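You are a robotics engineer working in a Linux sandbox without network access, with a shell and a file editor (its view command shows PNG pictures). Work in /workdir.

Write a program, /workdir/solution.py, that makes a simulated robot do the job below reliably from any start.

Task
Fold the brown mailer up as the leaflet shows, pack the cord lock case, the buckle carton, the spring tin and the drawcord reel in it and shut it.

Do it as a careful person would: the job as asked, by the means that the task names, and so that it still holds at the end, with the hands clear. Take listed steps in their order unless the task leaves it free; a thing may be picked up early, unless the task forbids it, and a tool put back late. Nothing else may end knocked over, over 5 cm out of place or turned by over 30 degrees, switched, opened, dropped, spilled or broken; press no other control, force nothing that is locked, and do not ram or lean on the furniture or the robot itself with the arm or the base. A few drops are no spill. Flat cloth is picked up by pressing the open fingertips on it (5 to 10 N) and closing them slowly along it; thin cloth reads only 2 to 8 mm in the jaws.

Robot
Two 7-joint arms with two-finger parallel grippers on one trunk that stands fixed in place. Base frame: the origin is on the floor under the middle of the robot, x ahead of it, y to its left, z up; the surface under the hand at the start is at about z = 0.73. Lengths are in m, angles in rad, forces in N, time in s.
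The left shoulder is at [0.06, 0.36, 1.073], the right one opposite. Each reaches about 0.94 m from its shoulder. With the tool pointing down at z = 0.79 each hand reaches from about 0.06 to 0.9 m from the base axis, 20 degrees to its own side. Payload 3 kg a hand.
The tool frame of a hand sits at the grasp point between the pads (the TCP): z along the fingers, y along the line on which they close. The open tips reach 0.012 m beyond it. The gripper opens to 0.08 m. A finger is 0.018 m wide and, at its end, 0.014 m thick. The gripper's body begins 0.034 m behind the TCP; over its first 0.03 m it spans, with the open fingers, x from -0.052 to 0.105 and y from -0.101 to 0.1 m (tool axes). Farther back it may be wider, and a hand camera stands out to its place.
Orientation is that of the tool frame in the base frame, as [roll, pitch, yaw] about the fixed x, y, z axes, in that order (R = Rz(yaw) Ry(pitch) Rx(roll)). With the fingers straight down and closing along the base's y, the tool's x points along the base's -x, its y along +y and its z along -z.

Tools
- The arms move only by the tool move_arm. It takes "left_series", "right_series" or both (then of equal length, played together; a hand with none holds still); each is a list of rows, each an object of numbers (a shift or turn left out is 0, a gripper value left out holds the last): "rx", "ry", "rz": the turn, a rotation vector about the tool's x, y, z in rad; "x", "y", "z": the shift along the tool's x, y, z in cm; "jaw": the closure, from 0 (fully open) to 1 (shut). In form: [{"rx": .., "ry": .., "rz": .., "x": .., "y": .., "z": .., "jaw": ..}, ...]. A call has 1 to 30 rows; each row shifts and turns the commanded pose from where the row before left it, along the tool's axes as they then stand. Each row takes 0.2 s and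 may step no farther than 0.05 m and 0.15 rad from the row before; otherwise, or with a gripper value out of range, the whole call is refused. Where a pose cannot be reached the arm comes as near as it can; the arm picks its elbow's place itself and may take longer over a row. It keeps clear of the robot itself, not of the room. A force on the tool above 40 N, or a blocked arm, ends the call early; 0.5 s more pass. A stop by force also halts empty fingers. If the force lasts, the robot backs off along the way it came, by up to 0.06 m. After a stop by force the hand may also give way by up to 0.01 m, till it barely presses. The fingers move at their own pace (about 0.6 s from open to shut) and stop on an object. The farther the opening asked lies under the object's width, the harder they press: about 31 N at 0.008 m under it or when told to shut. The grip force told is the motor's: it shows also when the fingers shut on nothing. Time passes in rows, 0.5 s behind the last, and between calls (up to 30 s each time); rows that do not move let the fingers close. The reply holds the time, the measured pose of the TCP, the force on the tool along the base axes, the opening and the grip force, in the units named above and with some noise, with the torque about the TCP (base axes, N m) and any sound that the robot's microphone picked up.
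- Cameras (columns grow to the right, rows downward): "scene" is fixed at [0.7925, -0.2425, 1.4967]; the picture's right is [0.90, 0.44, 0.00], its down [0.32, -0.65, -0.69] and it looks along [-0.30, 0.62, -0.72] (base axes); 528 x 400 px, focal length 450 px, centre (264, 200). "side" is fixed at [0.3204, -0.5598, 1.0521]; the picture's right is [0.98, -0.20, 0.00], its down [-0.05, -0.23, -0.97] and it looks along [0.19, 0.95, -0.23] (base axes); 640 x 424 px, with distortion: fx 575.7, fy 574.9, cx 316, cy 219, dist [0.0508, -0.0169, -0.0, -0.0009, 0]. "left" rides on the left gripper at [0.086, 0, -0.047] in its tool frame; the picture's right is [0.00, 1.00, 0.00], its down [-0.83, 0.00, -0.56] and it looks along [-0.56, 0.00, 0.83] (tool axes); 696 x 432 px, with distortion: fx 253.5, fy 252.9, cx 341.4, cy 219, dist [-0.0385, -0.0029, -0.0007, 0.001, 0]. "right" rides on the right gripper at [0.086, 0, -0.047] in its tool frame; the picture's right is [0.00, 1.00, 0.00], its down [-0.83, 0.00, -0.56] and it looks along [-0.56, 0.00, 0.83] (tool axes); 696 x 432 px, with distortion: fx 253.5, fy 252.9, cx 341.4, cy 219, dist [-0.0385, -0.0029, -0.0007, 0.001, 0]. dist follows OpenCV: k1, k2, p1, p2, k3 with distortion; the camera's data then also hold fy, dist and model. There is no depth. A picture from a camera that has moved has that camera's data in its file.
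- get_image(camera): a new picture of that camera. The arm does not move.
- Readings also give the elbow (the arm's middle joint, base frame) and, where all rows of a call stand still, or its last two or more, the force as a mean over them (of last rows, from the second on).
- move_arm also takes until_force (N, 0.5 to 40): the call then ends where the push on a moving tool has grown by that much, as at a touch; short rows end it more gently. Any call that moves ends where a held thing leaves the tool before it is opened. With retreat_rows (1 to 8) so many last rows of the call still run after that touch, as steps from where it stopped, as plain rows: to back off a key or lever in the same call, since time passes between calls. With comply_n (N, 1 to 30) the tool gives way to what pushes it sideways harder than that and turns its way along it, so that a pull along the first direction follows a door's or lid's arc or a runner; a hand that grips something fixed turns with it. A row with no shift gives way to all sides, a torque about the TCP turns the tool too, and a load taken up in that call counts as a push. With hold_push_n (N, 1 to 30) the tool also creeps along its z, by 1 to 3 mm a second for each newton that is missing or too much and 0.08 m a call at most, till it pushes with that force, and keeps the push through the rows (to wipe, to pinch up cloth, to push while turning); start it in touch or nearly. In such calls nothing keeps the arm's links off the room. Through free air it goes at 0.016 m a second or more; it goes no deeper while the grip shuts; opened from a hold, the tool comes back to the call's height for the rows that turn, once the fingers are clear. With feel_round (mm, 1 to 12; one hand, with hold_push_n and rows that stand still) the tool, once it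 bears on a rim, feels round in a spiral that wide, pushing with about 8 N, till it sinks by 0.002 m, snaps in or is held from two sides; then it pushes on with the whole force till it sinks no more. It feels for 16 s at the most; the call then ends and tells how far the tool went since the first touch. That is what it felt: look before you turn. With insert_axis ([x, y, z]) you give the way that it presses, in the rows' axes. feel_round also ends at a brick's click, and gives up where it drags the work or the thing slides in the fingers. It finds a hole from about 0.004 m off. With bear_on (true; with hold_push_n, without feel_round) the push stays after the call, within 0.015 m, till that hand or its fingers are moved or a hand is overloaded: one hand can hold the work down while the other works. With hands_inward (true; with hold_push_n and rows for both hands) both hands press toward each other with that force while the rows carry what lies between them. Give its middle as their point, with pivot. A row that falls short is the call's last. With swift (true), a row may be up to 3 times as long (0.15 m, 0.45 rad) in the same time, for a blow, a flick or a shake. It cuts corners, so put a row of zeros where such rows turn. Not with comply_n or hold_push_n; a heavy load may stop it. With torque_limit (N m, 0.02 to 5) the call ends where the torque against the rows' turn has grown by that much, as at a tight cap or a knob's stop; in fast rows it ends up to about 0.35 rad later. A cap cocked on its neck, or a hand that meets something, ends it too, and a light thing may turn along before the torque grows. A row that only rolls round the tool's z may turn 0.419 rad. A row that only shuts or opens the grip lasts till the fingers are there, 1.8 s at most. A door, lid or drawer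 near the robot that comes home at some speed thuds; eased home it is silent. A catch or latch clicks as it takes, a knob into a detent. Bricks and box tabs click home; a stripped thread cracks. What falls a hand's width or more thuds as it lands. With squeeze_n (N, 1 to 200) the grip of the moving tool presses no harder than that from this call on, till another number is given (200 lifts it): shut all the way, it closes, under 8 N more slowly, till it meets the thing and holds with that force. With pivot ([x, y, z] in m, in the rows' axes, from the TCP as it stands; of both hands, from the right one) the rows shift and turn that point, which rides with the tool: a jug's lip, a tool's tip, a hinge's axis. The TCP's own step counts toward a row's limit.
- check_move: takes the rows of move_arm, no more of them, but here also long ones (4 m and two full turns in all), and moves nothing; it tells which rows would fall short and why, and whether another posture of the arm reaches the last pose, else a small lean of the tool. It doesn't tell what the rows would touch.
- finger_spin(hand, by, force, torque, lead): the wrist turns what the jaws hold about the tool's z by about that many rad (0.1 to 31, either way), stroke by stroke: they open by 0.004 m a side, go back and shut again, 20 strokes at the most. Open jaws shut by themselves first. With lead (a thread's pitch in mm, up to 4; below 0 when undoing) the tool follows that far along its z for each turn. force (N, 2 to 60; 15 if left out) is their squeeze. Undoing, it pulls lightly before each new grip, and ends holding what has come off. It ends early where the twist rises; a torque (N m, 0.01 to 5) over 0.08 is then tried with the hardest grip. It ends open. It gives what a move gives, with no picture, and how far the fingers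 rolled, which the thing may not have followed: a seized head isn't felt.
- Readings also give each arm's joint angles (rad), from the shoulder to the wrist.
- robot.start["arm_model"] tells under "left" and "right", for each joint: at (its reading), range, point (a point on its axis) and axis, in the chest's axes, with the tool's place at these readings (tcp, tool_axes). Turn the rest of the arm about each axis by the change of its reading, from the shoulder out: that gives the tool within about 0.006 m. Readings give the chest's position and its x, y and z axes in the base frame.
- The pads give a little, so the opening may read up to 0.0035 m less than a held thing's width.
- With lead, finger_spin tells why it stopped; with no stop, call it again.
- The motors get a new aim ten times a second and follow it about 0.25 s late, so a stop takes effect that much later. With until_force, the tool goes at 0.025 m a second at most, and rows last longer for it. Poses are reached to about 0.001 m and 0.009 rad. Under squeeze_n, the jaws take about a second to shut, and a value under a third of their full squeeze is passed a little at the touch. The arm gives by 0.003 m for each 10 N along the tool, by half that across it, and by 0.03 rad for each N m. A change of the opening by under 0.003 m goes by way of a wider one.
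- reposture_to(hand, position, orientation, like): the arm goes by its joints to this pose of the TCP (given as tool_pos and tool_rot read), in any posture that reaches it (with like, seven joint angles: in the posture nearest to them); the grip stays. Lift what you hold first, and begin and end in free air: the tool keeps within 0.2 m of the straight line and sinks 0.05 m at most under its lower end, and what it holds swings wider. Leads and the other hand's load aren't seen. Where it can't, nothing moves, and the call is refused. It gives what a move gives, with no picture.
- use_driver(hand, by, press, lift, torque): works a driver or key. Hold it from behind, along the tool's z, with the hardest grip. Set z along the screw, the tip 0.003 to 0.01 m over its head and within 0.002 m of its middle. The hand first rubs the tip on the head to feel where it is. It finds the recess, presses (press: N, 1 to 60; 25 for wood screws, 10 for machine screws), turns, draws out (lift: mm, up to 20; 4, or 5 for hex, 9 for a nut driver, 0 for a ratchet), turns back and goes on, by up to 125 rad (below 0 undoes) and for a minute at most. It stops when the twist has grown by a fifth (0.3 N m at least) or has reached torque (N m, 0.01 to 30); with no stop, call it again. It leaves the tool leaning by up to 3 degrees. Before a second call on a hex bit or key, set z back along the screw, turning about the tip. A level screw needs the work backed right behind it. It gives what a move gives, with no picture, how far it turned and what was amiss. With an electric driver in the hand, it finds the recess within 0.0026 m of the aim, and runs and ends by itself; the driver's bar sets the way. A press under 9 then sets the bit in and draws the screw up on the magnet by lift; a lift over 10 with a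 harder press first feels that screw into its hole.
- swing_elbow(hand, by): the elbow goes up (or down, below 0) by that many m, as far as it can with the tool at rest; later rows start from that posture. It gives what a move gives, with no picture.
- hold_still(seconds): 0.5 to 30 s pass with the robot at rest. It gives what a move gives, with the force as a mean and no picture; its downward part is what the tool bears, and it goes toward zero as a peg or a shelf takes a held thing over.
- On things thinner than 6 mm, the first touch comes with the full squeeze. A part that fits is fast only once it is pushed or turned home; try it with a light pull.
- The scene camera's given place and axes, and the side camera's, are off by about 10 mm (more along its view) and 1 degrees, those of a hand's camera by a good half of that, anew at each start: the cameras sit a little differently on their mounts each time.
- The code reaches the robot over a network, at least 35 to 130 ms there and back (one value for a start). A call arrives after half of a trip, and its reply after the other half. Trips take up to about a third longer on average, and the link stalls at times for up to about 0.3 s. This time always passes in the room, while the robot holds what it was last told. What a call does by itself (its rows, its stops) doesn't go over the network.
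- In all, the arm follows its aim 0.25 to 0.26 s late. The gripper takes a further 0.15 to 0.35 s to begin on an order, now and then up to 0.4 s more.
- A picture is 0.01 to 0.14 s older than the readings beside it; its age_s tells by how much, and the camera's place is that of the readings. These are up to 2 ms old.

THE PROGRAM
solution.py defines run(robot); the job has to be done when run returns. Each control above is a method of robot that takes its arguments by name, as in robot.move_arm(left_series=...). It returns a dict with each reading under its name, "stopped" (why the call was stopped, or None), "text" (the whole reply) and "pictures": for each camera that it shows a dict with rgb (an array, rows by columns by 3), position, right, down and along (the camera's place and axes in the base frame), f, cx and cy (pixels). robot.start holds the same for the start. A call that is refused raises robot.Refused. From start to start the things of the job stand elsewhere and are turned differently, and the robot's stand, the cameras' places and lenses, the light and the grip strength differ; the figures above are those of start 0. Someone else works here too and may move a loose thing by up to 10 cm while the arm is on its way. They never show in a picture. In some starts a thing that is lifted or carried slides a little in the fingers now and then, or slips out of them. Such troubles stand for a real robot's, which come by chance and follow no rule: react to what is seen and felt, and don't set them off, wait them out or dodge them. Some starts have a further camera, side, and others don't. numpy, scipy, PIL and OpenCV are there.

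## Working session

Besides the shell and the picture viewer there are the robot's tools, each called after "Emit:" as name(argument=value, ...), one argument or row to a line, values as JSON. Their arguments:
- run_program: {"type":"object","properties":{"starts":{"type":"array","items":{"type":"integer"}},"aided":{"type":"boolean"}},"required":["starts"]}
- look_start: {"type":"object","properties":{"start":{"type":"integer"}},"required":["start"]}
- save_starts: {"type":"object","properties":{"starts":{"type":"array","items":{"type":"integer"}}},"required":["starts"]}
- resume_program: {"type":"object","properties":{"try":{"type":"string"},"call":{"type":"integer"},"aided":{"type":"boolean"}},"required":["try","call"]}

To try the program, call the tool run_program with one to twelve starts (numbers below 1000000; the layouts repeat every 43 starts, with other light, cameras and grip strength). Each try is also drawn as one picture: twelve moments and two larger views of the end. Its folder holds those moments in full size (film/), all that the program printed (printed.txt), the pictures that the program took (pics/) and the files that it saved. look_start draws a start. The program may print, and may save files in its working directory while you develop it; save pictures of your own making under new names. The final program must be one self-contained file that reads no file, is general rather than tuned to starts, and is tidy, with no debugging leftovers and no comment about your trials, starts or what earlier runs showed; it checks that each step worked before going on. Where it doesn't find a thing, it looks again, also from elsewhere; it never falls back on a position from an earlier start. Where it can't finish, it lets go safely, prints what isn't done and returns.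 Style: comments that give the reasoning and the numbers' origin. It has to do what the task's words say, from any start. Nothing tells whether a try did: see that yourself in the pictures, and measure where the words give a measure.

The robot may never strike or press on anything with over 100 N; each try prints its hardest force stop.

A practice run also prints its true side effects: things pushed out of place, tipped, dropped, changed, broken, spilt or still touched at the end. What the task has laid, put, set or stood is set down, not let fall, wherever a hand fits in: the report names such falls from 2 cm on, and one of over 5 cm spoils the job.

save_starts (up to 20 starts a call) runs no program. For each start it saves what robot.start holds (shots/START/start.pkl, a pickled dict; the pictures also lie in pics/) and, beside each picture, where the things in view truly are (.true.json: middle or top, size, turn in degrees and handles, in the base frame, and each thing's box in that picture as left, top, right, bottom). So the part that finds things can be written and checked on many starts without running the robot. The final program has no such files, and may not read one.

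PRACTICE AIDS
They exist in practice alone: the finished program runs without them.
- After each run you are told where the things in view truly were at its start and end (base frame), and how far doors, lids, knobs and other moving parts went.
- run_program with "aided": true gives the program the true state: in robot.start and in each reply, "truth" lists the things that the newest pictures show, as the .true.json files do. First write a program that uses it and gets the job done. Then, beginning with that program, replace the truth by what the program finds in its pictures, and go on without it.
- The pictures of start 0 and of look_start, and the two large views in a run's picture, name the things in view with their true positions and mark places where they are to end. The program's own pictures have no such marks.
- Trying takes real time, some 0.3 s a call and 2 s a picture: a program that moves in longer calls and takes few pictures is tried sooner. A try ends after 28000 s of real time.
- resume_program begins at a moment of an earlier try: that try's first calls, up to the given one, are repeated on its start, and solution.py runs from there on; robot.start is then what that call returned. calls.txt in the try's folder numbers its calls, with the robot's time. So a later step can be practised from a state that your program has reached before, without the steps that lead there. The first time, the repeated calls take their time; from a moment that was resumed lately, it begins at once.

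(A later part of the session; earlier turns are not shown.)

```bash
cd /workdir; wc -l src/*; sed -n 290,620p src/g_fold.py
```

```text
   182 src/a_geo.py
   191 src/b_see.py
   137 src/c_find.py
   405 src/d_arm.py
   215 src/e_bot.py
   263 src/f_items.py
   743 src/g_fold.py
    45 src/h_run.py
  2181 total
    bot.set_frame(hand, bot.state)
    way = [lid_grip(hand, angle, 0, 60, 70, bend), lid_grip(hand, angle, bend=bend)]
    shift = rot(Z, -bot.state['yaw']) @ vec(bot.place['x'] - bot.state['x'], bot.place['y'] - bot.state['y'], 0)
    pinch(bot, hand, way + [moved(lid_grip(hand, *p), *shift) for p in ((92, 0), (70, 85))], 'lid')
    bot.release(OTHER[hand])
    if not near(bot.state, bot.place, 0.75 * bot.leeway, 0.2 * bot.leeway):
        bot.set_frame(hand, bot.place)
        bot.go(hand, [lid_grip(hand, angle, 2, bend=bend)], step=15, turn=0.05)
        bot.expect(bot.place)
    bot.go(hand, [lid_grip(hand, angle, -4, bend=bend)], step=2)
    bot.go(hand, [lid_grip(hand, 82, -4)], step=6)
    bot.expect({'back': 82, 'lid': 0})


def back_ear_start(angle):
    """The rear finger's pad behind the back ear; the open jaws then reach round it."""
    out = rot(Z, -0.6 * max(angle, 0)) @ X
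    opening = np.interp(angle, [10, 50], [44, 26])
    point = vec(90, 59, 32) + rot(Z, -angle) @ vec(35, HALF_CARD, 0)
    return touching(point, lean(out, 22) @ down(out), (-9, -opening / 2, TIP), opening)


def back_ear_push(angle):
    """The inner finger of the open hand against the back ear, 38 mm from its crease."""
    along, normal = rot(Z, -angle) @ X, rot(Z, -angle) @ Y
    # The middle of the fingertip keeps this far from the card's middle.
    away = HALF_CARD + 7.5 * abs(normal[0]) + 9 * abs(normal[1])
    # While the outer finger is far out, it keeps above the things that stand beside the work (40 mm high).
    crease = vec(90, 59, np.interp(angle, [48, 88], [48, 30]))
    return touching(crease + 38 * along + away * normal, lean(-Y, 15) @ down(-Y), (0, 47.5, TIP), 80)


def fold_back_ear(bot, hand):
    """Bends the ear to 145 degrees, so that it rests at 73. The wing above it leaves no room for a pinch."""
    start, push = back_ear_start, back_ear_push
    parts = [([moved(start(-16), 45, 0, 30), moved(start(-16), 24, 0, 9), start(-16)], 45),
             ([start(a) for a in range(0, 81, 10)], 10),
             ([start(a) for a in (60, 40, 20)] + [moved(start(20), 40, -10, 10), moved(start(20), 60, -20, 60),
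                                                  moved(push(28), 35, -10, 32), moved(push(28), 30)], 45),
             ([push(a) for a in range(28, 149, 10)], 10),
             ([push(a) for a in range(138, 57, -20)] + [moved(push(58), 20, 0, 4), moved(push(58), 20, -10, 35)], 45)]
    bot.approach(hand, on_side(SIDE[hand], [w for way, _ in parts for w in way[::2]]))
    for way, step in parts:
        bot.go(hand, on_side(SIDE[hand], way), step=step)


def fold_front_ear(bot, hand):
    """Pinches the ear and turns it about its crease. A push would tip the front wall in and dig the ear into the flap."""
    def grip(angle, opening=None):
        turn = rot(X, 6) @ rot(Z, angle)  # the front wall is kept at 84 degrees, so that the ear rises as it turns
        return vec(90, -55.5, HALF_CARD) + turn @ vec(35, 0, 36), turn @ down(X), opening

    def way(turn):
        rest = bot.state.get(f'{hand} front ear', 0)
        astride = moved(grip(rest, 40), y=4 - 38 * cos(bot.state['front']))
        return turn(on_side(SIDE[hand], [moved(astride, z=55), astride]
                            + [grip(a) for a in [*np.arange(rest, 142, 8), 142, 142, *range(134, 77, -8)]]
                            + [grip(76, 24)] * 3 + [moved(grip(76), z=55)]))

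    bot.set_frame(hand, bot.state)
    turn = min((list, turned_round), key=lambda turn: bot.plan(hand, way(turn)[::3], bot.balls(OTHER[hand]))[1])
    pinch(bot, hand, way(turn), 'front ear')
    bot.go(hand, way(turn)[2:])
    del bot.holding[hand]


def fold_ears(bot, hand):
    for ear, fold in ((f'{hand} back ear', fold_back_ear), (f'{hand} front ear', fold_front_ear)):
        if ear not in bot.settled:
            fold(bot, hand)
            bot.rise(hand)
            bot.check(hand, {ear: (73, 55, 180)})
            bot.settle({ear: 73})


def flap_ramp(angle, tilt, y=-28):
    """The side of the shut fingers, 22 mm from their end, under the tip of the side flap (122 mm long)."""
    tip = vec(93.4, y, HALF_CARD) + rot(Y, -angle) @ vec(122, 0, -HALF_CARD)
    return touching(tip, lean(X, tilt) @ down(X), (-9, 0, TIP - 22), 0)


def flap_peg(x, z, tilt, turn, y):
    """The shut fingertips with their innermost corner at x and z."""
    R = lean(X, tilt) @ down(rot(Z, -turn) @ X)
    corner = min(TIP_CORNERS @ R.T, key=lambda corner: corner[0])
    return vec(x - corner[0], y, z - corner[2]), R, 0


def raise_flap(bot, hand):
    """The other hand lifts the mailer by 85 mm; this one gets under the side flap, which rises on it as the
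    mailer comes down again, and pushes it upright."""
    def holder_at(lift):
        # Aloft, the back wall is let lean back, or the base would hang down.
        return lid_grip(holder, np.interp(lift, [0, 40], [78, 70]), lift)

    holder, side = OTHER[hand], SIDE[hand]
    lifts = vec(85, 80, 73, 65, 55, 45, 35, 25, 15, 7, 0, -3.5)
    heights = np.maximum(0, 0.92 * lifts)
    ramp = [moved(flap_ramp(np.degrees(np.arcsin((heights[0] - z) / 122)), 29, -15), 3, 0, z) for z in heights]
    under = [moved(ramp[0], 28, 0, 40), moved(ramp[0], 28), ramp[0]]
    up = [flap_ramp(a, 35) for a in (44, 50, 56)] + [flap_peg(95 + 98 * cos(a), HALF_CARD + 98 * sin(a), 35, 0, -28)
                                                    for a in range(64, 95, 6)]
    bot.approach(hand, on_side(side, [moved(under[0], z=30)] + under + ramp[::3] + up[::2]))
    bot.go(holder, [holder_at(z) for z in (3, 20, 85)], step=20, turn=0.1)
    bot.go(hand, on_side(side, under), step=18)
    bot.together({holder: [holder_at(z) for z in lifts], hand: on_side(side, ramp)}, step=12)
    bot.go(hand, on_side(side, up), step=12)
    bot.wait(2)
    bot.go(hand, on_side(side, up[::-2] + [moved(up[0], 30)]), step=30)
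    bot.rise(hand)
    bot.check(hand, {f'{hand} outer wall': (46, 30, 70)})
    still_pinched(bot, holder)


def prepare_side(bot, hand):
    """Folds in the ears of this hand's side, and leaves the side flap resting half raised."""
    holder = OTHER[hand]
    if bot.state.get(f'{hand} outer wall', 0) > 28:
        return
    hold_lid(bot, holder)
    fold_ears(bot, hand)
    raise_flap(bot, hand)
    # If the lid has slid in the jaws, it is taken anew for the next step.
    if np.abs(bot.to_frame(holder, (vec(bot.state['x'], bot.state['y'], TABLE), np.eye(3)))[0]).max() > 5:
        bot.release(holder)


# ---------------------------------------------------------------- rolling the side walls in

def straddle(pad, z, opening, y=-12):
    """The jaws across the side wall, the inner pad at x = pad and the fingertips at z."""
    return vec(pad + opening / 2, y, z + TIP), down(-Y), opening


def corner_grip(x, y, z, opening, turn, tilt=0, roll=0):
    """The jaws aslant across the front corner, given by the outer finger's pad."""
    out, along = rot(Z, -turn) @ X, rot(Z, -turn) @ Y
    return touching(vec(x, y, z), lean(out, tilt) @ lean(-along, roll) @ down(-along), (0, -opening / 2, TIP), opening)


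def flap_upright(bot, hand):
    """Waypoints from beside the resting flap till it stands nearly upright, with the hand turning meanwhile."""
    # The ears press the flap down as their walls are set upright. At 14 degrees the fingertips graze the table.
    angle = bot.state[f'{hand} outer wall']
    angle = 14 if angle < 36 else min(angle - 13, 50)
    # While the hand is low it leans little, so that its camera passes over what stands beside the work.
    ramp = [flap_ramp(a, np.interp(a, [14, 35, 48], [12, 25, 35])) for a in np.linspace(angle, 60, 5)]
    return [moved(ramp[0], 25, 0, 40), moved(ramp[0], 25)] + ramp + [flap_peg(135, 91, 35, 30, -25)]


def wall_angles(hand, *angles):
    return dict(zip((f'{hand} outer wall', f'{hand} wall top', f'{hand} inner wall'), angles))


def is_curled(bot, hand):
    """Whether the flap has been rolled before and has sprung back."""
    return wrap(bot.state.get(f'{hand} wall top', 0) + bot.state.get(f'{hand} inner wall', 0) - 90) > -20


def push_curled(bot, hand, y):
    """The outer finger pushes a curled flap upright; the inner one then comes over its end and presses it down."""
    def grips(*places):
        return on_side(SIDE[hand], [corner_grip(x, y, z, opening, 0, tilt) for x, z, opening, tilt in places])

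    # The hand tips outward meanwhile, or the inner finger would meet the flap's end and unroll it.
    upright = grips((156, 90, 80, 0), (156, 30, 80, 0), (128, 40, 80, 10), (110, 47, 80, 24), (97, 50, 80, 35))
    over = grips(*[(96, 50, 56, 35)] * 4, (96, 49, 54, 18), (97, 46, 50, 0), (97, 35, 50, 0))
    bot.approach(hand, upright + over)
    bot.go(hand, upright[1:], step=10)
    bot.go(hand, over, step=5, turn=0.06)


def set_front(bot, hand, angle, tilt):
    """Pinches the front wall, if it is not held yet, and presses it down at this angle."""
    if bot.holding.get(hand) != 'front wall':
        way = [front_grip(bot.state['front'], 0, opening, up, 68, tilt) for opening, up in ((50, 100), (None, 50))]
        pinch(bot, hand, on_side(SIDE[hand], way), 'front wall')
    bot.go(hand, on_side(SIDE[hand], [front_grip(angle, -3.5, x=68, tilt=tilt)] * 2), step=2)
    bot.expect({'front': min(angle, 89)})


def seat_wall(bot, hand, y):
    """Closes the jaws on the doubled wall and presses its top down with the palm till both tabs click home."""
    def both_pads(z, opening, x=90):
        return straddle(x - opening / 2, z, opening, y)

    def go(way, **options):
        bot.go(hand, on_side(SIDE[hand], way), **options)

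    bot.clicks, bot.holding[hand] = 0, 'side wall'
    go([straddle(*p, y) for p in ((52, 33, 45), (57, 28, 40), (62, 24, 35), (67, 22, 30), (72, 22, 24), (78, 22, 18))], step=4)
    go([both_pads(20, 14, 88)] * 2, step=6)
    # The wall is three cards thick, 9.4 mm, or up to 20 while its tabs stand on the base. A hard grip would pry its top up.
    bot.grip(hand, 0, squeeze=10)
    if bot.width(hand) > 26:
        raise Trouble(f'the {hand} inner wall is jammed')
    if bot.width(hand) < 6:
        bot.expect(wall_angles(hand, 18, 30, 0))
        raise Trouble(f'the {hand} flap has slipped past the finger')
    if bot.holding[OTHER[hand]] == 'lid':
        # The front ear props the wall's top up unless the front wall is upright. The back ear is now
        # clamped in the doubled wall, so the other hand is free to change over.
        bot.expect({**wall_angles(hand, 90, 85, 95), 'front': 83, 'back': 87, 'lid': 3})
        try:
            set_front(bot, OTHER[hand], 90, 27)
        except (Trouble, bot.robot.Refused):
            bot.release(OTHER[hand])
            set_front(bot, OTHER[hand], 90, 21)
    # The tabs slip into their slots only while the wall is held loosely.
    for light in (9, 7, 4):
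        bot.grip(hand, light)
        go([both_pads(12, light)], step=3)
        go([both_pads(9, light)] * 2, step=3)
        go([both_pads(9, 14)] * 3)
        go([straddle(70, 9, 30, y)] * 2 + [straddle(70, 25, 30, y)])
        if bot.clicks >= 2:
            break
        go([both_pads(20, 14, 88)] * 2, step=6)
        bot.grip(hand, 0)
    bot.park(OTHER[hand])
    bot.release(hand)
    bot.rise(hand)
    # Where clicks were missed, the look has to tell.
    if bot.clicks < 2:
        bot.check(hand, wall_angles(hand, (90, 80, 100), (86, 60, 120), (94, 60, 130)))
    bot.settle({**wall_angles(hand, 90, 88, 92), f'{hand} front ear': 90, f'{hand} back ear': 90})
    bot.look([hand])


def roll_wall(bot, hand, fold, y):
    """Lets fold() put the flap over the ears, then seats it. Let go of too soon, a flap springs back curled."""
    try:
        if is_curled(bot, hand):
            push_curled(bot, hand, y)
        else:
            fold(bot)
        seat_wall(bot, hand, y)
    except Trouble:
        if is_curled(bot, hand):
            bot.expect({**wall_angles(hand, 42, 52, 62), **({'front': 68, 'back': 70} if hand == 'right' else {})})
        raise


def fold_right_flap(bot):
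    """The ears fit under the wall's top only if the front and back walls stand upright. The left hand sets the
    back wall so; the right catches the front wall with its outer finger while the inner one folds the flap over."""
    up = flap_upright(bot, 'right') + [flap_peg(*p) for p in ((128, 93, 35, 60, -25), (120, 94, 32, 90, -28),
                                                              (107, 95, 26, 110, -30), (95, 96, 18, 125, -34))]
    catch = [corner_grip(120, -78, 76, 56, 55, 20, 4)] + [
        corner_grip(*p, 66, 70, 23, 12) for p in ((110, -90, 68), (100, -92, 58), (92, -90, 49), (92, -74, 49), (92, -54.5, 49))]
    fold = [corner_grip(*p) for p in ((93, -54, 48, 64, 60, 18, 12), (94, -53.5, 47, 60, 50, 11, 12), (95, -52.5, 43, 56, 43, 4, 8))]
    square = [corner_grip(*p) for p in ((97, -53, 42, 54, 25), (98, -50, 42, 52, 10), (98, -40, 40, 50, 0), (97, -22, 35, 50, 0))]
    bot.approach('right', up + catch + fold + square)
    bot.go('right', up[1:] + catch[:2], step=11)
    bot.go('left', [lid_grip('left', 92, -6, bend=-1)], step=8)
    bot.go('right', catch[2:], step=8)
    bot.expect(wall_angles('right', 90, 90, 30))
    bot.go('right', fold, step=5, turn=0.08)
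    bot.go('right', square, step=6, turn=0.1)


def fold_left_flap(bot):
    """The outer finger pushes the flap over, the inner one draws its end down inside."""
    up = flap_upright(bot, 'left') + [flap_peg(*p) for p in ((128, 93, 35, 60, -20), (120, 94, 32, 90, -12),
                                                             (107, 95, 26, 90, -12), (95, 96, 18, 90, -12))]
    over = [straddle(*p) for p in ((90, 98, 50), (72, 88, 50), (60, 76, 50), (50, 63, 55))]
    inside = [straddle(*p) for p in ((48, 50, 55), (47, 44, 50), (47, 35, 50))]
    bot.approach('left', on_side(-1, up + over + inside))
    # Till the flap is up, the front wall is drawn outward: upright, its ear would dig into the flap and jam it.
    set_front(bot, 'right', 84, 25)
    bot.go('left', on_side(-1, up[1:]), step=12)
    set_front(bot, 'right', 90, 25)
    bot.expect(wall_angles('left', 90, 90, 30))
    bot.go('left', on_side(-1, over), step=8)
    bot.go('left', on_side(-1, inside), step=5)


def roll_right(bot):
    if 'right inner wall' not in bot.settled:
        hold_lid(bot, 'left')
        roll_wall(bot, 'right', fold_right_flap, -22)


def roll_left(bot):
    """The right wall now keeps the back wall up."""
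    if 'left inner wall' not in bot.settled:
        bot.release('left')
        bring(bot, bot.place)
        set_front(bot, 'right', 90, 25)
        roll_wall(bot, 'left', fold_left_flap, -12)
    bot.settle({'front': 89, 'base': 0})


# ---------------------------------------------------------------- shutting the lid

def sideways(tilt=75):
    return lean(X, tilt) @ down(-X)


def hold_ledge(bot, hand):
    """Lays both fingers on a side wall's top (61 mm high) and presses with about 20 N. They spread as wide as
    that side's wing allows, so that the mailer cannot swivel."""
    y, opening = (-1, 76) if f'{hand} wing' in bot.settled else (-17, 50)

    def ledge(z):
        return touching(vec(91, y, 61 + z), sideways(79), (-9, 0, TIP), opening)

    if bot.holding.get(hand) == 'ledge':
        return
    way = on_side(SIDE[hand], [moved(ledge(30), 50), ledge(12), ledge(0), ledge(-8)])
    bot.approach(hand, way)
    bot.holding[hand] = 'ledge'
    bot.go(hand, way[1:3], step=25)
    bot.go(hand, way[3:] * 2, step=3)


def bend_tuck(bot):
    """The left hand pinches the tuck and turns it about its crease, while the lid gives way backward."""
    def grip(lid, tuck, out=0, opening=None):
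        R, Q = lean(X, 55) @ down(-X), rot(X, lid + tuck)
        return vec(0, 55.5, 59.5) + rot(X, lid) @ Z * 107.6 + Q @ (vec(62, 0, 35) - out * R[:, 2]), Q @ R, opening

    if bot.state.get('tuck', 0) > 30:
        return
    bring(bot, bot.place)
    hold_ledge(bot, 'right')
    start = bot.state['back'] + bot.state['lid'] - 90, bot.state.get('tuck', 0)
    bent, rest = (-12, 100), (-1, 50)
    pinch(bot, 'left', on_side(-1, [grip(*start, 50, 50), grip(*start), grip(*bent), grip(*rest, 60)]), 'tuck')
    bot.go('left', on_side(-1, [grip(*angles) for angles in
                                [*np.linspace(start, bent, 12), *[bent] * 4, *np.linspace(bent, rest, 7)]]))
```

```bash
cd /workdir; dev/s.sh 076_start205 7 | head -24; dev/s.sh 076_start197 6 | tail -22; ls runs/076_start197; cat dev/s.sh; sed -n 204,212p runs/076_start197/calls.txt | cut -c1-400
```

```text
[183] === 7 rolling in the right wall t=374 real 346
[184] swing r cost 70.0 [-0.5 -0.3 1.1 2.4 0.4 1. -1.2] 
[185] LOOK r 1.00 err(-0.1,0.9) -1.0 F65(-6) lfe73(+6) rfe73(+6)
[186] approach:1018 r [224 -28 97] e [1.7 1.9 -0.3] F [-0.4 -0.3 -0.3] w 0.0 | rfe=67 rO=46 B=73 lbe=75 L=4 M(0,-1,2) y1 t0
[188] fold_right_flap:1936 r [99 -67 92] e [0.5 1.1 0.4] F [2.6 -0.7 -0.1] w 66.2 | rfe=98 F=64 rO=94 rP=11 rI=8 rbe=106 lbe=75 L=4 M(-2,-2,6) y-0 t4
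[189] fold_right_flap:1937 l [-74 52 153] e [-1.7 1.7 5.5] F [-3.2 3.1 13.2] w 2.6 | rfe=94 F=64 rO=92 rP=12 rI=10 rbe=103 L=9 M(-2,-6,2) y0 t0
[190] fold_right_flap:1938 r [81 -31 73] e [0.9 -1.8 0.2] F [1.6 -4.9 3.1] w 66.7 | rfe=90 F=88 rO=90 rP=59 rI=9 rbe=90 L=7 M(0,-1,1) y1 t0
[191] fold_right_flap:1940 r [74 -35 57] e [0.9 -1.1 2.7] F [2.7 -2.7 5.9] w 56.7 | rfe=90 F=85 rO=90 rP=95 rI=15 rbe=90 L=7 M(0,0,1) y1 t0
[192] fold_right_flap:1941 r [72 -22 47] e [-0.4 0.1 0.2] F [0.6 -0.6 1.9] w 50.4 | rfe=90 F=85 rO=90 rP=96 rI=26 rbe=90 B=85 L=6 M(0,0,1) y1 t0
[193] seat_wall:1873 r [87 -22 34] e [-0.5 -0.3 0.5] F [-4.7 0.3 1.6] w 20.9 | rfe=89 F=84 rO=89 rP=91 rI=72 rbe=89 L=6 M(1,-1,1) y1 t0
[194] seat_wall:1874 r [88 -22 32] e [-0.6 -0.3 3.3] F [1.2 -2.6 9.2] w 18.1 | rfe=90 F=83 rO=90 rP=80 rI=86 rbe=90 L=6 M(1,-1,1) y1 t0
[195] seat_wall:1876 r [88 -22 32] e [-0.5 -0.3 3.3] F [-0.1 -2. 9.7] w 18.0 | rfe=90 F=83 rO=90 rP=80 rI=86 rbe=90 L=6 M(1,0,1) y1 t0
[196] release:1036 l [-116 51 210] e [-0.2 -0.9 -0.3] F [0.1 0.3 -0.4] w 50.4 | rfe=90 F=83 rO=90 rP=80 rI=86 rbe=90 B=83 M(-0,-4,1) y0 t0
[197] swing:898 l [-116 53 301] e [-0.1 -0.1 -0.2] F [0. 0. 0.] w 50.4 | rfe=90 F=83 rO=90 rP=80 rI=87 rbe=90 B=83 L=4 M(1,0,1) y1 t0
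[198] swing l cost 3.9 [0.1 -0.5 0.3 2.6 0.2 1. -1.3] 
[199] LOOK l 1.00 err(-0.2,0.2) 0.1 rbe73(-16) rfe73(-16) rP85(+5) rI95(+7)
[200] approach:1018 l [-68 -68 101] e [0.8 1.5 -0.4] F [1.1 -0.1 0.8] w 50.4 | rfe=89 F=83 rO=90 rP=79 rI=88 rbe=89 lfe=73 B=83 lO=31 M(0,-0,1) y-0 t0
[201] pinch:1526 l [-68 -62 51] e [-0. 0.7 0.3] F [-0.5 -0.2 0.9] w 50.4 | rfe=89 F=83 rO=90 rP=79 rI=88 rbe=89 lfe=72 lO=31 lbe=75 M(0,-0,1) y-0 t0
[202] pinch:1527 l [-68 -62 51] e [-0. 0.4 0.6] F [-0.6 0. 0.2] w 3.1 | rfe=89 F=83 rO=90 rP=79 rI=89 rbe=89 lfe=72 lO=30 lbe=75 M(0,1,1) y-0 t0
[203] set_front:1860 l [-68 -56 48] e [-0.3 0.1 3.8] F [0.1 -1.9 11.9] w 3.0 | rfe=90 F=90 rO=90 rP=79 rI=89 rbe=89 lfe=70 lO=10 lbe=75 M(0,1,1) y-0 t0
[204] seat_wall:1893 r [88 -22 32] e [2.5 0.7 3.7] F [3.5 0.3 4.4] w 9.9 | rfe=90 F=90 rO=90 rP=72 rI=107 rbe=90 lfe=70 lO=10 lbe=75 M(0,1,1) y1 t0
[205] NOTE ['heard: click, click']
[205] seat_wall:1894 r [90 -22 24] e [0.9 0.8 3.7] F [2.6 -0.6 9.7] w 9.5 | rfe=90 F=90 rO=90 rP=80 rI=100 rbe=90 lfe=70 lO=10 lbe=75 M(0,1,1) y1 t0
[206] seat_wall:1895 r [90 -22 21] e [0.8 0.9 6.5] F [4.7 -1.7 16.8] w 9.5 | rfe=90 F=90 rO=90 rP=80 rI=100 rbe=90 lfe=70 lO=10 lbe=75 M(0,1,1) y1 t0
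[171] LOOK r 1.00 err(2.0,-1.3) -0.0 F65(-6) lfe73(+6) rbe85(+13)
[172] swing r cost 1.5 [2. -0.2 -1.2 2.3 -0.2 1. -0.6] 
[173] LOOK r 0.99 err(1.9,-0.6) -0.1 F65(-5) lfe73(+6)
[174] approach:1018 r [125 -71 92] e [-0.3 0.8 1.5] F [-0.2 -0.5 0.7] w 39.8 | rbe=72 L=5 F=65 lbe=73 M(-2,1,2) y0 t0
[175] pinch:1526 r [125 -71 37] e [0.1 0.5 0.4] F [-0.1 -0.3 0.3] w 39.8 | rbe=72 L=5 F=65 lbe=73 M(-2,1,2) y0 t0
[176] pinch:1527 r [125 -71 37] e [-0.9 1.6 2.8] F [-1.2 2.3 5.1] w 2.4 | rbe=72 L=10 F=83 lbe=73 M(-2,-8,1) y-1 t0
[178] fold_front_ear:1745 r [98 -25 96] e [-1. 1.4 -1.7] F [0. 0.3 0.3] w 23.9 | rbe=72 rfe=68 L=8 F=70 M(-1,-3,2) y0 t0
[179] fold_ears:1753 r [98 -25 298] e [-1.4 2.8 0.9] F [-0.1 -0.5 0.2] w 23.9 | B=74 L=8 lfe=67 lO=36 lbe=73 M(-1,-3,2) y0 t0
[180] LOOK r 0.99 err(0.9,-1.2) 0.0 lfe73(+6) rfe70(+2)
[181] swing r cost 2.9 [0.4 -0.2 0.1 2.4 0. 0.9 -1.1] 
[182] LOOK r 1.00 err(1.3,-1.2) -0.2 lfe73(+6) rfe73(+5)
[183] approach:1018 r [250 -15 135] e [-0.2 -0.9 0.3] F [-0. -1.4 0.2] w 0.0 | B=74 L=8 lbe=73 M(-1,1,2) y0 t0
[184] raise_flap:1786 l [-74 109 235] e [0.2 -0.7 -2. ] F [0.3 -0.6 -0.4] w 3.1 | B=67 rfe=68 L=3 lbe=73 M(2,-2,86) y0 t0
[185] raise_flap:1787 r [222 -15 65] e [0.4 0.8 -1.3] F [-0.5 -0.2 0.3] w 0.0 | B=67 rfe=68 L=3 lbe=73 M(1,6,86) y0 t0
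[186] raise_flap:1788 l [-74 88 152] e [0.6 4.2 8.3] F [1.1 4.2 18.8] w 3.2 | rbe=71 rP=13 rI=12 rO=20 rfe=68 L=12 lbe=73 M(-4,-7,4) y0 t2
[186] raise_flap:1788 r [194 -15 66] e [0.4 -0.3 0.4] F [1.6 -0.4 -1. ] w 0.0 | rbe=71 rP=13 rI=12 rO=20 rfe=68 L=12 lbe=73 M(-5,1,4) y0 t2
[187] raise_flap:1789 r [103 -28 104] e [-1.9 0.3 -0.3] F [1.8 -0.6 -0.6] w 0.0 | rbe=87 rP=7 rI=6 rO=84 rfe=87 L=15 lbe=73 M(-8,-6,3) y0 t1
[189] raise_flap:1791 r [214 -28 72] e [-0.8 -0.2 0.6] F [0.1 -0.9 -0.4] w 0.0 | rbe=72 rO=44 rfe=68 L=15 lbe=73 M(-8,-6,3) y0 t1
[190] raise_flap:1792 r [214 -28 297] e [1.8 1.4 1.2] F [-0.1 0. -0.5] w 0.0 | B=63 L=15 lfe=67 lO=38 lbe=73 M(-8,-6,3) y0 t1
[191] LOOK r 0.99 err(0.0,-0.7) -0.1 F66(-5) lfe73(+6) rfe73(+5) rO46(+2)
[192] release:1036 l [-116 97 209] e [0.3 -0.6 0.2] F [0.3 -0.5 0.5] w 49.7 | B=68 L=4 lfe=67 lO=38 lbe=73 M(-7,-16,1) y1 t0
[192] === 7 rolling in the right wall t=370 real 352
calls.txt
dbg.txt
film
film.png
log.pkl
pics
printed.txt
solution.py
#!/bin/bash
# s.sh run step [grep] : compact log of one step
sed -n "/=== $2 /,/=== [0-9e]/p" /workdir/runs/$1/dbg.txt | sed -E 's/ q \[.*//; s/ [A-Za-z]+=-?[0-9]+\?//g; s/ +/ /g; s/\[ /[/g; s/ \(the readings are from.*//' | grep -E "${3:-.}" | cut -c1-170
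204 386.4 s get_image
205 388.1 s move_arm
206 394.6 s move_arm
207 397.9 s move_arm
208 399.3 s move_arm
209 401.6 s move_arm
210 404.0 s move_arm
211 407.2 s move_arm
212 410.5 s move_arm
```

```bash
cd /workdir; for r in runs/07[3456]_*; do echo "$(basename $r) $(grep -E 'fold_right_flap' $r/dbg.txt | head -3 | sed -E 's/.*F (\[[^]]*\]) w.*(M\([^)]*\)).*/\1 \2/' | tr '\n' ' ')"; done; sed -n 1,290p src/g_fold.py
```

```text
073_start100 
073_start108 
073_start8 
074_start112 [ 2.8 -0.3  0.4] M(-1,-4,5) [-5.   2.8  9.5] M(-1,-7,2) [ 3.5 -5.   3.1] M(-0,-1,2) 
074_start113 
074_start114 [ 2.5 -0.1  0.1] M(-1,-5,6) [-3.1  3.1 15.4] M(1,-3,2) [ 1.1 -4.8  1.6] M(1,-1,2) 
074_start115 [ 2.2  0.  -0.9] M(-4,-3,4) [-1.2  3.4 13.8] M(1,-1,2) [ 2.5 -4.1  4. ] M(-3,0,2) 
074_start116 [ 1.3  0.3 -0.4] M(-1,-3,5) [-2.   2.6 16.4] M(1,-2,2) [ 2.6 -4.3  3.1] M(0,-1,2) 
074_start117 [ 1.4 -0.   1.6] M(-1,-2,3) [-0.8  3.7 14.1] M(0,0,2) [ 1.8 -4.1  3.2] M(0,-0,2) 
074_start118 [ 1.8 -1.3  0.8] M(-0,-1,4) [-0.8  2.7 11.9] M(1,-2,2) [ 2.1 -4.5  1.4] M(1,1,2) 
074_start119 [ 1.9 -0.4  0.6] M(-2,-1,6) [-0.5  2.5 12. ] M(0,-5,2) [ 4.  -5.2  2.7] M(0,1,2) 
074_start120 [ 2.8 -0.6  0. ] M(-2,-4,6) [-3.2  1.7 12.8] M(-0,-6,3) [ 0.5 -3.   2.5] M(0,-2,2) 
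074_start121 [ 2.1 -0.4  0. ] M(-3,-4,3) [-1.4  2.  11. ] M(-4,-6,2) [ 2.7 -5.1  4.1] M(-2,-1,1) 
074_start122 [ 2.1 -0.3 -0.3] M(-3,-4,5) [-3.6  1.2 13.8] M(-3,-6,2) [ 1.2 -4.6  3.4] M(-1,-2,1) 
074_start123 [2.9 0.3 0.2] M(-3,-4,5) [-2.6  2.7 12.2] M(-1,-7,3) [ 2.4 -5.7  3. ] M(-1,-1,2) 
075_start113 [2.3 0.7 0. ] M(-1,-5,5) [-3.6  2.6 12.6] M(-1,-4,2) [ 2.5 -4.3  2.1] M(1,-3,2) 
075_start124 [ 1.7 -0.9 -0.2] M(-3,-3,4) [-0.7  3.2 14.4] M(-1,-3,2) [ 2.7 -6.   3.9] M(-1,0,2) 
075_start125 [ 2.4 -0.8 -0.8] M(-2,-2,4) [-0.3  3.2 13.7] M(2,-1,2) [ 1.5 -4.1  3. ] M(-1,0,1) 
075_start126 [ 1.7 -0.6  1. ] M(-3,-4,4) [-2.6  2.6 12.1] M(-1,-4,2) [ 2.4 -5.2  2.7] M(-1,0,2) 
075_start127 [ 1.  -1.7  0.6] M(-2,-2,5) [-0.8  3.  12.2] M(1,-3,2) [ 0.3 -3.3  2.5] M(-1,0,2) 
075_start128 [2.5 0.4 0.7] M(-5,-2,3) [-4.5  1.3 13.2] M(-1,-6,1) [ 1.  -4.2  4.4] M(-3,-1,2) 
075_start129 [ 2.  -0.4  0. ] M(-2,-0,4) [-0.4  4.6 15.3] M(1,1,2) [ 1.  -4.4  4.6] M(-1,1,2) 
075_start130 [ 1.5 -0.1 -0.2] M(-2,-4,4) [-0.1  4.4 14.2] M(1,-2,2) [ 3.2 -3.5  4.7] M(-0,-0,2) 
075_start131 [2.3 0.3 0.3] M(-2,-2,4) [-2.   2.4 13.8] M(3,-1,2) [ 0.8 -4.1  3.7] M(-1,1,1) 
075_start132 [ 1.9 -1.6  0.8] M(-1,-2,4) [-0.9  4.2 14.2] M(1,-2,2) [ 1.  -3.5  3.3] M(1,1,1) 
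075_start133 [ 1.5  1.6 -0.9] M(-1,-3,5) [-4.   1.1 15.4] M(-3,-7,2) [ 1.5 -4.3  3.5] M(0,-1,2) 
075_start134 [ 1.2 -0.7  1.2] M(-2,-3,5) [-0.2  3.1 11.6] M(-3,-4,2) [ 1.7 -3.5  3.4] M(-1,-1,2) 
076_start172 [ 1.  -0.2  0.6] M(-2,-3,4) [-1.4  2.3 14.1] M(0,-1,2) [ 1.4 -3.8  2.9] M(-1,1,2) 
076_start174 [ 2.5 -0.7 -0.5] M(-0,-2,3) [-1.6  3.3 13.8] M(-0,-2,2) [ 1.5 -4.6  3.6] M(-0,0,1) 
076_start176 [1.8 0.3 0. ] M(-3,-4,4) [-2.3  3.9 14.1] M(-1,-5,2) [ 3.8 -4.7  3. ] M(-2,-1,2) 
076_start177 [ 1.8 -0.3  0.6] M(-2,-2,4) [ 0.   2.6 12.4] M(0,1,2) [ 1.9 -4.   4.6] M(-1,-0,1) 
076_start180 [ 2.6 -0.3 -0.2] M(-3,-1,3) [-0.2  2.6 16.7] M(0,-0,2) [ 1.5 -3.7  3.9] M(-1,2,2) 
076_start191 [ 2.2 -0.3  1.2] M(-2,-3,4) [-0.2  2.8 14.2] M(-1,-1,2) [ 0.2 -3.4  3.4] M(-1,-0,1) 
076_start192 [ 1.6 -0.3 -0.5] M(-2,-1,4) [-0.4  3.5 15.4] M(1,-1,2) [ 1.9 -4.2  3.2] M(-1,1,2) 
076_start193 [ 1.6 -1.8  1. ] M(-2,-2,4) [ 0.4  3.2 12.7] M(-2,-1,2) [ 2.1 -3.3  3.7] M(-1,-0,2) 
076_start197 [0.4 1.  0.3] M(-16,-2,2) [-0.3  0.4  2.2] M(-11,-7,2) [ 3.9 -0.3  3.2] M(-16,-6,1) 
076_start199 [2.4 0.5 0.3] M(-3,-2,3) [-1.6  2.5 11.2] M(-1,-1,2) [ 1.1 -4.3  3.8] M(-2,1,1) 
076_start201 [2.6 0.  0.1] M(-3,-2,5) [-0.8  1.9 14.1] M(-1,-3,2) [ 0.5 -4.6  2.7] M(-2,0,1) 
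076_start205 [ 2.6 -0.7 -0.1] M(-2,-2,6) [-3.2  3.1 13.2] M(-2,-6,2) [ 1.6 -4.9  3.1] M(0,-1,1) 


# ---------------------------------------------------------------- raising the front and back walls
# A crease springs back: bent to an angle, it comes to rest at about 0.6 of what that angle has over 14 degrees.
# So whatever has to stay up by itself is bent well beyond its place. Waypoints are in the mailer's frame.

def turned_round(way):
    """The same waypoints with the camera on the other side of the fingers."""
    return [(w[0], w[1] @ np.diag([-1.0, -1.0, 1.0]), *w[2:]) for w in way]


def variants():
    """The ways of doing a thing from either side, with the camera either way round."""
    return [lambda way, side=side, turn=turn: turn(on_side(side, way)) for side in (1, -1) for turn in (list, turned_round)]


# The corners of the shut fingertips' end, in the tool frame.
TIP_CORNERS = np.array([(x, y, TIP) for x in (-9, 9) for y in (-13.5, 13.5)])


def wedge(turn, roll, tilt, y, z):
    """The shut fingertips before the front wall, with their foremost corner at y and their lowest at z."""
    R = rot(X, tilt) @ rot(Y, roll) @ rot(Z, turn) @ down(-Y)
    corners = TIP_CORNERS @ R.T
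    return vec(35, y - corners[:, 1].max(), z - corners[:, 2].min()), R, 0


def under_front(angle, reach):
    """The leaning fingertips' foremost corner on the front wall's outside, at this reach from its crease."""
    return wedge(0, 0, 25, -55.5 - reach * cos(angle) - HALF_CARD * sin(angle), reach * sin(angle) - 7.6)


WRIGGLE = [wedge(*w) for w in ((-8, 5, 3, -109.5, 0), (-8, 11, 5, -109, 0), (0, 11, 6, -109, 0), (8, 11, 7, -108.5, 0),
                               (8, 8, 15, -107.5, 0), (8, 4, 24, -105, 0), (4, 0, 25, -102, 3))]


def lift_edge(bot, hand, variant):
    """The fingertips are too blunt to slip under card that lies flat. So one is pressed against the edge (at
    y = -113) and carries it up by friction as the hand rolls; the hand then swivels the other in below it."""
    bot.go(hand, variant([wedge(-8, 0, 2, -121, 4)]), step=8)
    bot.go(hand, variant([wedge(-8, 0, 2, -120, 0)] * 2 + [wedge(-8, 0, 2, -109.5, 0)]), step=2, again=0)
    # Where the edge is as seen, it holds the hand back by 3 mm; the rest is what the look was off by.
    off = 0
    while off < 6 and bot.short(hand)[1] + 3 > 1.2:
        bot.shift(hand, 2 * Y, step=2, again=0)
        off += 2
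    off += bot.short(hand)[1] + 3
    bot.go(hand, variant([moved(w, y=off) for w in WRIGGLE]), step=1.5, turn=0.035, again=0)
    # The edge may stay caught on the fingertips' corner. So it is only lifted till it will rest 30 mm high.
    bot.go(hand, variant([under_front(a, np.interp(a, [20, 35, 65], [49, 48, 52])) for a in range(20, 66, 5)]), step=6)
    bot.go(hand, variant([under_front(*p) for p in ((45, 52), (25, 54), (18, 70))]), step=12)


def share_out(bot, works, holds):
    """Which hand does the work, and in which variant and by which of the ways, while the other holds.

    works and holds are lists of (cost, way).
    """
    options = []
    for worker in OTHER:
        bot.set_frame(worker, bot.state)
        for extra, work in works:
            for variant in variants():
                q, cost = bot.plan(worker, variant(work))
                # An awkward posture of one arm matters less than the two crowding each other.
                options.append(((cost + extra) / 2, q, worker, variant, variant(work)))
    least, best = UNREACHABLE, None
    for cost, q, worker, variant, work in sorted(options, key=lambda option: option[0]):
        for extra, hold in holds:
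            if cost + extra < least:
                swept = bot.arm[worker].balls(q)
                total = cost + extra + bot.plan(OTHER[worker], variant(hold), None, swept)[1]
                if total < least:
                    least, best = total, (worker, variant, work, variant(hold), swept)
    if not best:
        raise Trouble('the arms cannot reach it together')
    return best


def raise_front(bot):
    """One hand holds the blank down; the other works its fingertips under the front wall and pushes it over."""
    rest = bot.state.get('front', 0)
    if rest > 44:
        return
    push = [under_front(14, 68)] + [under_front(a, 42) for a in range(22, 108, 5)]
    way = [wedge(-8, 0, 2, -124, 20), *WRIGGLE, push[8], push[-1], under_front(30, 85)]
    # Where the holding arm passes above it, the working hand comes and goes by the side.
    works = [(cost, [moved(way[0], *aside), *way, moved(way[-1], *aside)]) for cost, aside in ((0, ()), (1.5, (90, -30, 40)))]
    # The holding fingertips touch at z = 18, behind the rising wall. Out of line with the push, they let the blank swivel.
    holds = [(abs(x - 35) / 14, [(vec(x, y, z), lean(away, tilt) @ down(camera * away), 78) for z in (50, 23, 14)])
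             for x, y, away in ((35, 40, Y), (35, 72, X), (35, 72, -X), (0, 40, Y), (75, 72, X), (-5, 72, -X), (-40, 72, -X), (-75, 72, -X))
             for tilt, camera in ((25, 1), (25, -1), (38, -1))]
    worker, variant, work, hold, swept = share_out(bot, works, holds)
    holder = OTHER[worker]
    bot.approach(holder, hold, swept)
    bot.holding[holder] = 'base'
    bot.go(holder, hold[1:2], step=15)
    bot.go(holder, hold[2:], step=4)
    bot.press(holder, 28)
    # Leaning, it has pushed the blank along; drawn back a little, it is ready to take the other hand's push.
    bot.shift(holder, -1.5 * Y)
    bot.approach(worker, work)
    bot.go(worker, work[1:2])
    bot.expect({'front': max(rest, 20)})
    if rest < 22:
        lift_edge(bot, worker, variant)
    bot.go(worker, variant(push), step=7)
    bot.wait(3)
    bot.go(worker, variant(push[:1:-3]) + work[-2:], step=15)
    bot.rise(worker)
    bot.check(worker, {'front': (55, 44, 80)})
    bot.park(worker)
    bot.release(holder)
    bot.rise(holder)


def front_grip(angle, lift=0, opening=None, up=50, x=63, tilt=25):
    """The jaws on the front wall, which stands at this angle; the hand leans outward along the wall."""
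    Q = rot(X, 90 - angle)
    return vec(x, -55.5, HALF_CARD + lift) + Q @ Z * up, Q @ lean(X, tilt) @ down(X), opening


def rocked(state, way):
    """Waypoints on the front wall, where the lid's weight has rocked the base up about the back crease."""
    Q, hinge = rot(X, -state.get('base', 0)), vec(0, 55.5, HALF_CARD)
    return [(hinge + Q @ (p - hinge), Q @ R, opening) for p, R, opening in way]


def pinch(bot, hand, way, kind, leave_room=None):
    """Comes in along the way's first two waypoints and shuts the jaws on the card."""
    bot.approach(hand, way, leave_room)
    bot.holding[hand] = kind
    bot.go(hand, way[1:2], step=15)
    bot.grip(hand, 0)
    still_pinched(bot, hand)


def still_pinched(bot, hand):
    if not 1.5 < bot.width(hand) < 8:
        raise Trouble(f'the {hand} hand has no hold of the {bot.holding[hand]}')


def carry_places(start, goal, step=20):
    """The places that the blank passes, turning about its middle (y = 80), which goes straight."""
    def middle(place):
        return vec(place['x'] - 80 * sin(place['yaw']), place['y'] + 80 * cos(place['yaw']))

    turn = wrap(goal['yaw'] - start['yaw'])
    places = []
    for share in np.linspace(0, 1, 2 + int(max(distance(start, goal), 4 * abs(turn)) / step)):
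        (x, y), yaw = middle(start) + share * (middle(goal) - middle(start)), start['yaw'] + share * turn
        places.append({'x': x + 80 * sin(yaw), 'y': y - 80 * cos(yaw), 'yaw': yaw})
    return places


def bring(bot, goal):
    """Carries the mailer to the goal by its front wall, in two goes where one arm cannot turn it so far."""
    def way_of(hand, variant, tilt, places):
        angle = max(64, bot.state['front'])
        # Lifted by 45 mm it clears what lies about; the tuck's end trails on the table.
        grips = variant([front_grip(a, lift, w, up, 58, tilt) for a, lift, w, up in
                         ((angle, 0, 44, 95), (angle, 0, 44, 49), (max(angle, 70), 45, 0, 49), (max(angle, 70), 0, 0, 49))])
        way = rocked(bot.state, grips[:2])
        for place, grip in [(place, grips[2]) for place in places] + [(places[-1], grips[3])]:
            R = rot(Z, place['yaw'])
            way.append(bot.to_frame(hand, (vec(place['x'], place['y'], TABLE) + R @ grip[0], R @ grip[1])))
        return way

    for _ in range(3):
        if near(bot.state, goal, bot.leeway, 0.3 * bot.leeway):
            return
        for hand in OTHER:
            bot.release(hand)
            bot.set_frame(hand, bot.state)
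        whole = carry_places(bot.state, goal, 60)
        options = []
        for penalty, places in ((0, whole), (8, whole[:len(whole) // 2 + 1])):
            options += [(bot.plan(hand, way_of(hand, variant, tilt, places))[1] + penalty, hand, variant, tilt, places)
                        for hand in OTHER for variant in variants() for tilt in (0, 25)]
            cost, *best = min(options, key=lambda option: option[0])
            if cost < 8:
                break
        hand, places = best[0], best[-1]
        pinch(bot, hand, way_of(*best), 'front wall')
        way = way_of(*best)
        bot.go(hand, way[2:-1], step=20, turn=0.1)
        bot.go(hand, way[-1:], step=12)
        bot.expect(places[-1])
        bot.release(hand)
        bot.rise(hand)
        bot.look([hand], {'front': 15})
    if not near(bot.state, goal, 20, 6):
        raise Trouble('the mailer is not at the place of work')


def tip_up_base(bot):
    """The back wall has no free edge to get under. So the lid is held down and the base is swung up about the
    back crease by the front wall; laid down again, it leaves the lid standing off the table."""
    def grip(angle, opening=None, up=48):
        return front_grip(angle, 0, opening, up, 55, 0)

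    def tipped(angle):
        # The front wall leans back meanwhile, so that the hand can stay nearly upright.
        return moved(grip(angle + np.interp(angle, [0, 25, 65], [72, 50, 30])), y=111 * (1 - cos(angle)), z=111 * sin(angle))

    if bot.state.get('back', 0) > 12 and bot.state['front'] > 60:
        return
    bring(bot, bot.first_place)
    angle = max(64, bot.state['front'])
    hold = [(vec(*p), lean(-X, 25) @ down(-X), 70) for p in
            ((-64, 165, 40), (-64, 165, 22), (-64, 165, 12), (-64, 165, 32), (-194, 165, 82), (-194, 125, 182))]
    work = rocked(bot.state, [grip(angle, 44, 95), grip(angle)]) + [tipped(25), tipped(50), tipped(65), grip(125)]
    bot.set_frame('right', bot.state)
    bot.approach('left', hold, bot.sweep('right', work))
    bot.holding['left'] = 'lid'
    bot.go('left', hold[1:2])
    bot.go('left', hold[2:3] * 2, step=4)
    pinch(bot, 'right', work, 'front wall')
    bot.expect({'base': 14, 'back': 14, 'lid': 5})
    bot.go('right', [tipped(a) for a in [*range(0, 65, 5), *range(65, 29, -5)]], step=12)
    bot.go('left', hold[3:])
    del bot.holding['left']
    bot.go('right', [tipped(a) for a in range(25, -1, -5)], step=12)
    still_pinched(bot, 'right')
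    bot.go('right', [grip(a) for a in [*range(79, 126, 7), 125]])
    bot.wait(4)
    bot.go('right', [grip(a) for a in range(121, 71, -7)])
    bot.release('right')
    bot.rise('right')
    bot.check('right', {'front': (70, 60, 85), 'back': (18, 10, 40), 'base': (16, -5, 40)})


def raise_back(bot):
    """The left hand's fingers get under the tuck's end and push lid and back wall over; the right holds a flap down."""
    def push(angle, reach, tilt, up=0):
        """The fingers' side, `up` mm from their end, at this reach from the back crease."""
        point = vec(np.interp(angle, [70, 110], [40, -45]), 55.5 + reach * cos(angle), reach * sin(angle))
        return touching(point, lean(Y, tilt) @ down(-Y), (9, 0, TIP - up), 0)

    def under_tuck(angle):
        # The tuck's end (217 mm out) is let slide down the fingers: friction then helps to lift it and cannot jam it.
        return push(angle, 217, np.interp(angle, [20, 60], [15, 33]), np.interp(angle - rest, [0, 8, 40], [30, 22, 15]))

    if bot.state['back'] > 65:
        return
    bring(bot, bot.first_place)
    # The holding hand stands clear of the wing's sweep, and upright, so that its camera passes over low things.
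    hold = [(vec(188, 0, z), down(X), 80) for z in (55, 19, 12)]
    bot.approach('right', hold)
    bot.holding['right'] = 'flap'
    bot.go('right', hold[1:2], step=12)
    bot.go('right', hold[2:], step=4)
    bot.press('right', 22)
    bot.expect({'base': 0})
    rest = bot.state['back'] + 0.73 * bot.state.get('lid', 0)
    under = [moved(under_tuck(rest), y=20, z=40), moved(under_tuck(rest), y=10)] + [under_tuck(a) for a in np.arange(rest + 8, 62, 8)]
    # Pushed there, the lid's crease bears 0.7 of the back crease's load and bends by 10 degrees without giving. Nearer
    # in it would bear less, but on the way the fingertips catch in the tuck's crease (166 mm out) and buckle the lid.
    over = [push(a, np.interp(a, [70, 80], [195, 188]), np.interp(a, [120, 140], [35, 25])) for a in (*range(70, 131, 10), 139)]
    bot.approach('left', under + over)
    bot.go('left', under[1:] + over[:-1], step=20)
    bot.go('left', over[-1:], step=8)
    bot.wait(12)
    bot.expect({'back': 74})
    bot.go('left', over[::-1] + [push(55, 215, 20)], step=30)
    bot.rise('left')
    bot.release('right')
    bot.rise('right')
    bot.check('right', {'back': (76, 65, 90), 'lid': (4, -8, 14)})


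# ---------------------------------------------------------------- ears and side walls
# Waypoints are written for the right side and mirrored for the left.

def lid_grip(hand, angle, lift=0, opening=None, out=0, bend=0):
    """The jaws on the lid's upper corner, the back wall standing at this angle."""
    Q, way_in = rot(X, angle + bend), unit([-1, -1, 0])
    crease = vec(0, 55.5, HALF_CARD + lift) + rot(X, angle) @ Y * 58
    return on_side(SIDE[hand], [(crease + Q @ (vec(74, 99.5, 0) - out * way_in), Q @ axes(way_in, -Z), opening)])[0]


def hold_lid(bot, hand):
    """Takes the lid's corner, where the hand is out of the other's way, slides the mailer to the place of work
    and presses it down."""
    if bot.holding.get(hand) == 'lid':
        return
    if not near(bot.state, bot.place, 200, 15):
        bring(bot, bot.place)
    angle, bend = bot.state['back'], bot.state.get('lid', 0)
    bot.set_frame(hand, bot.state)
```

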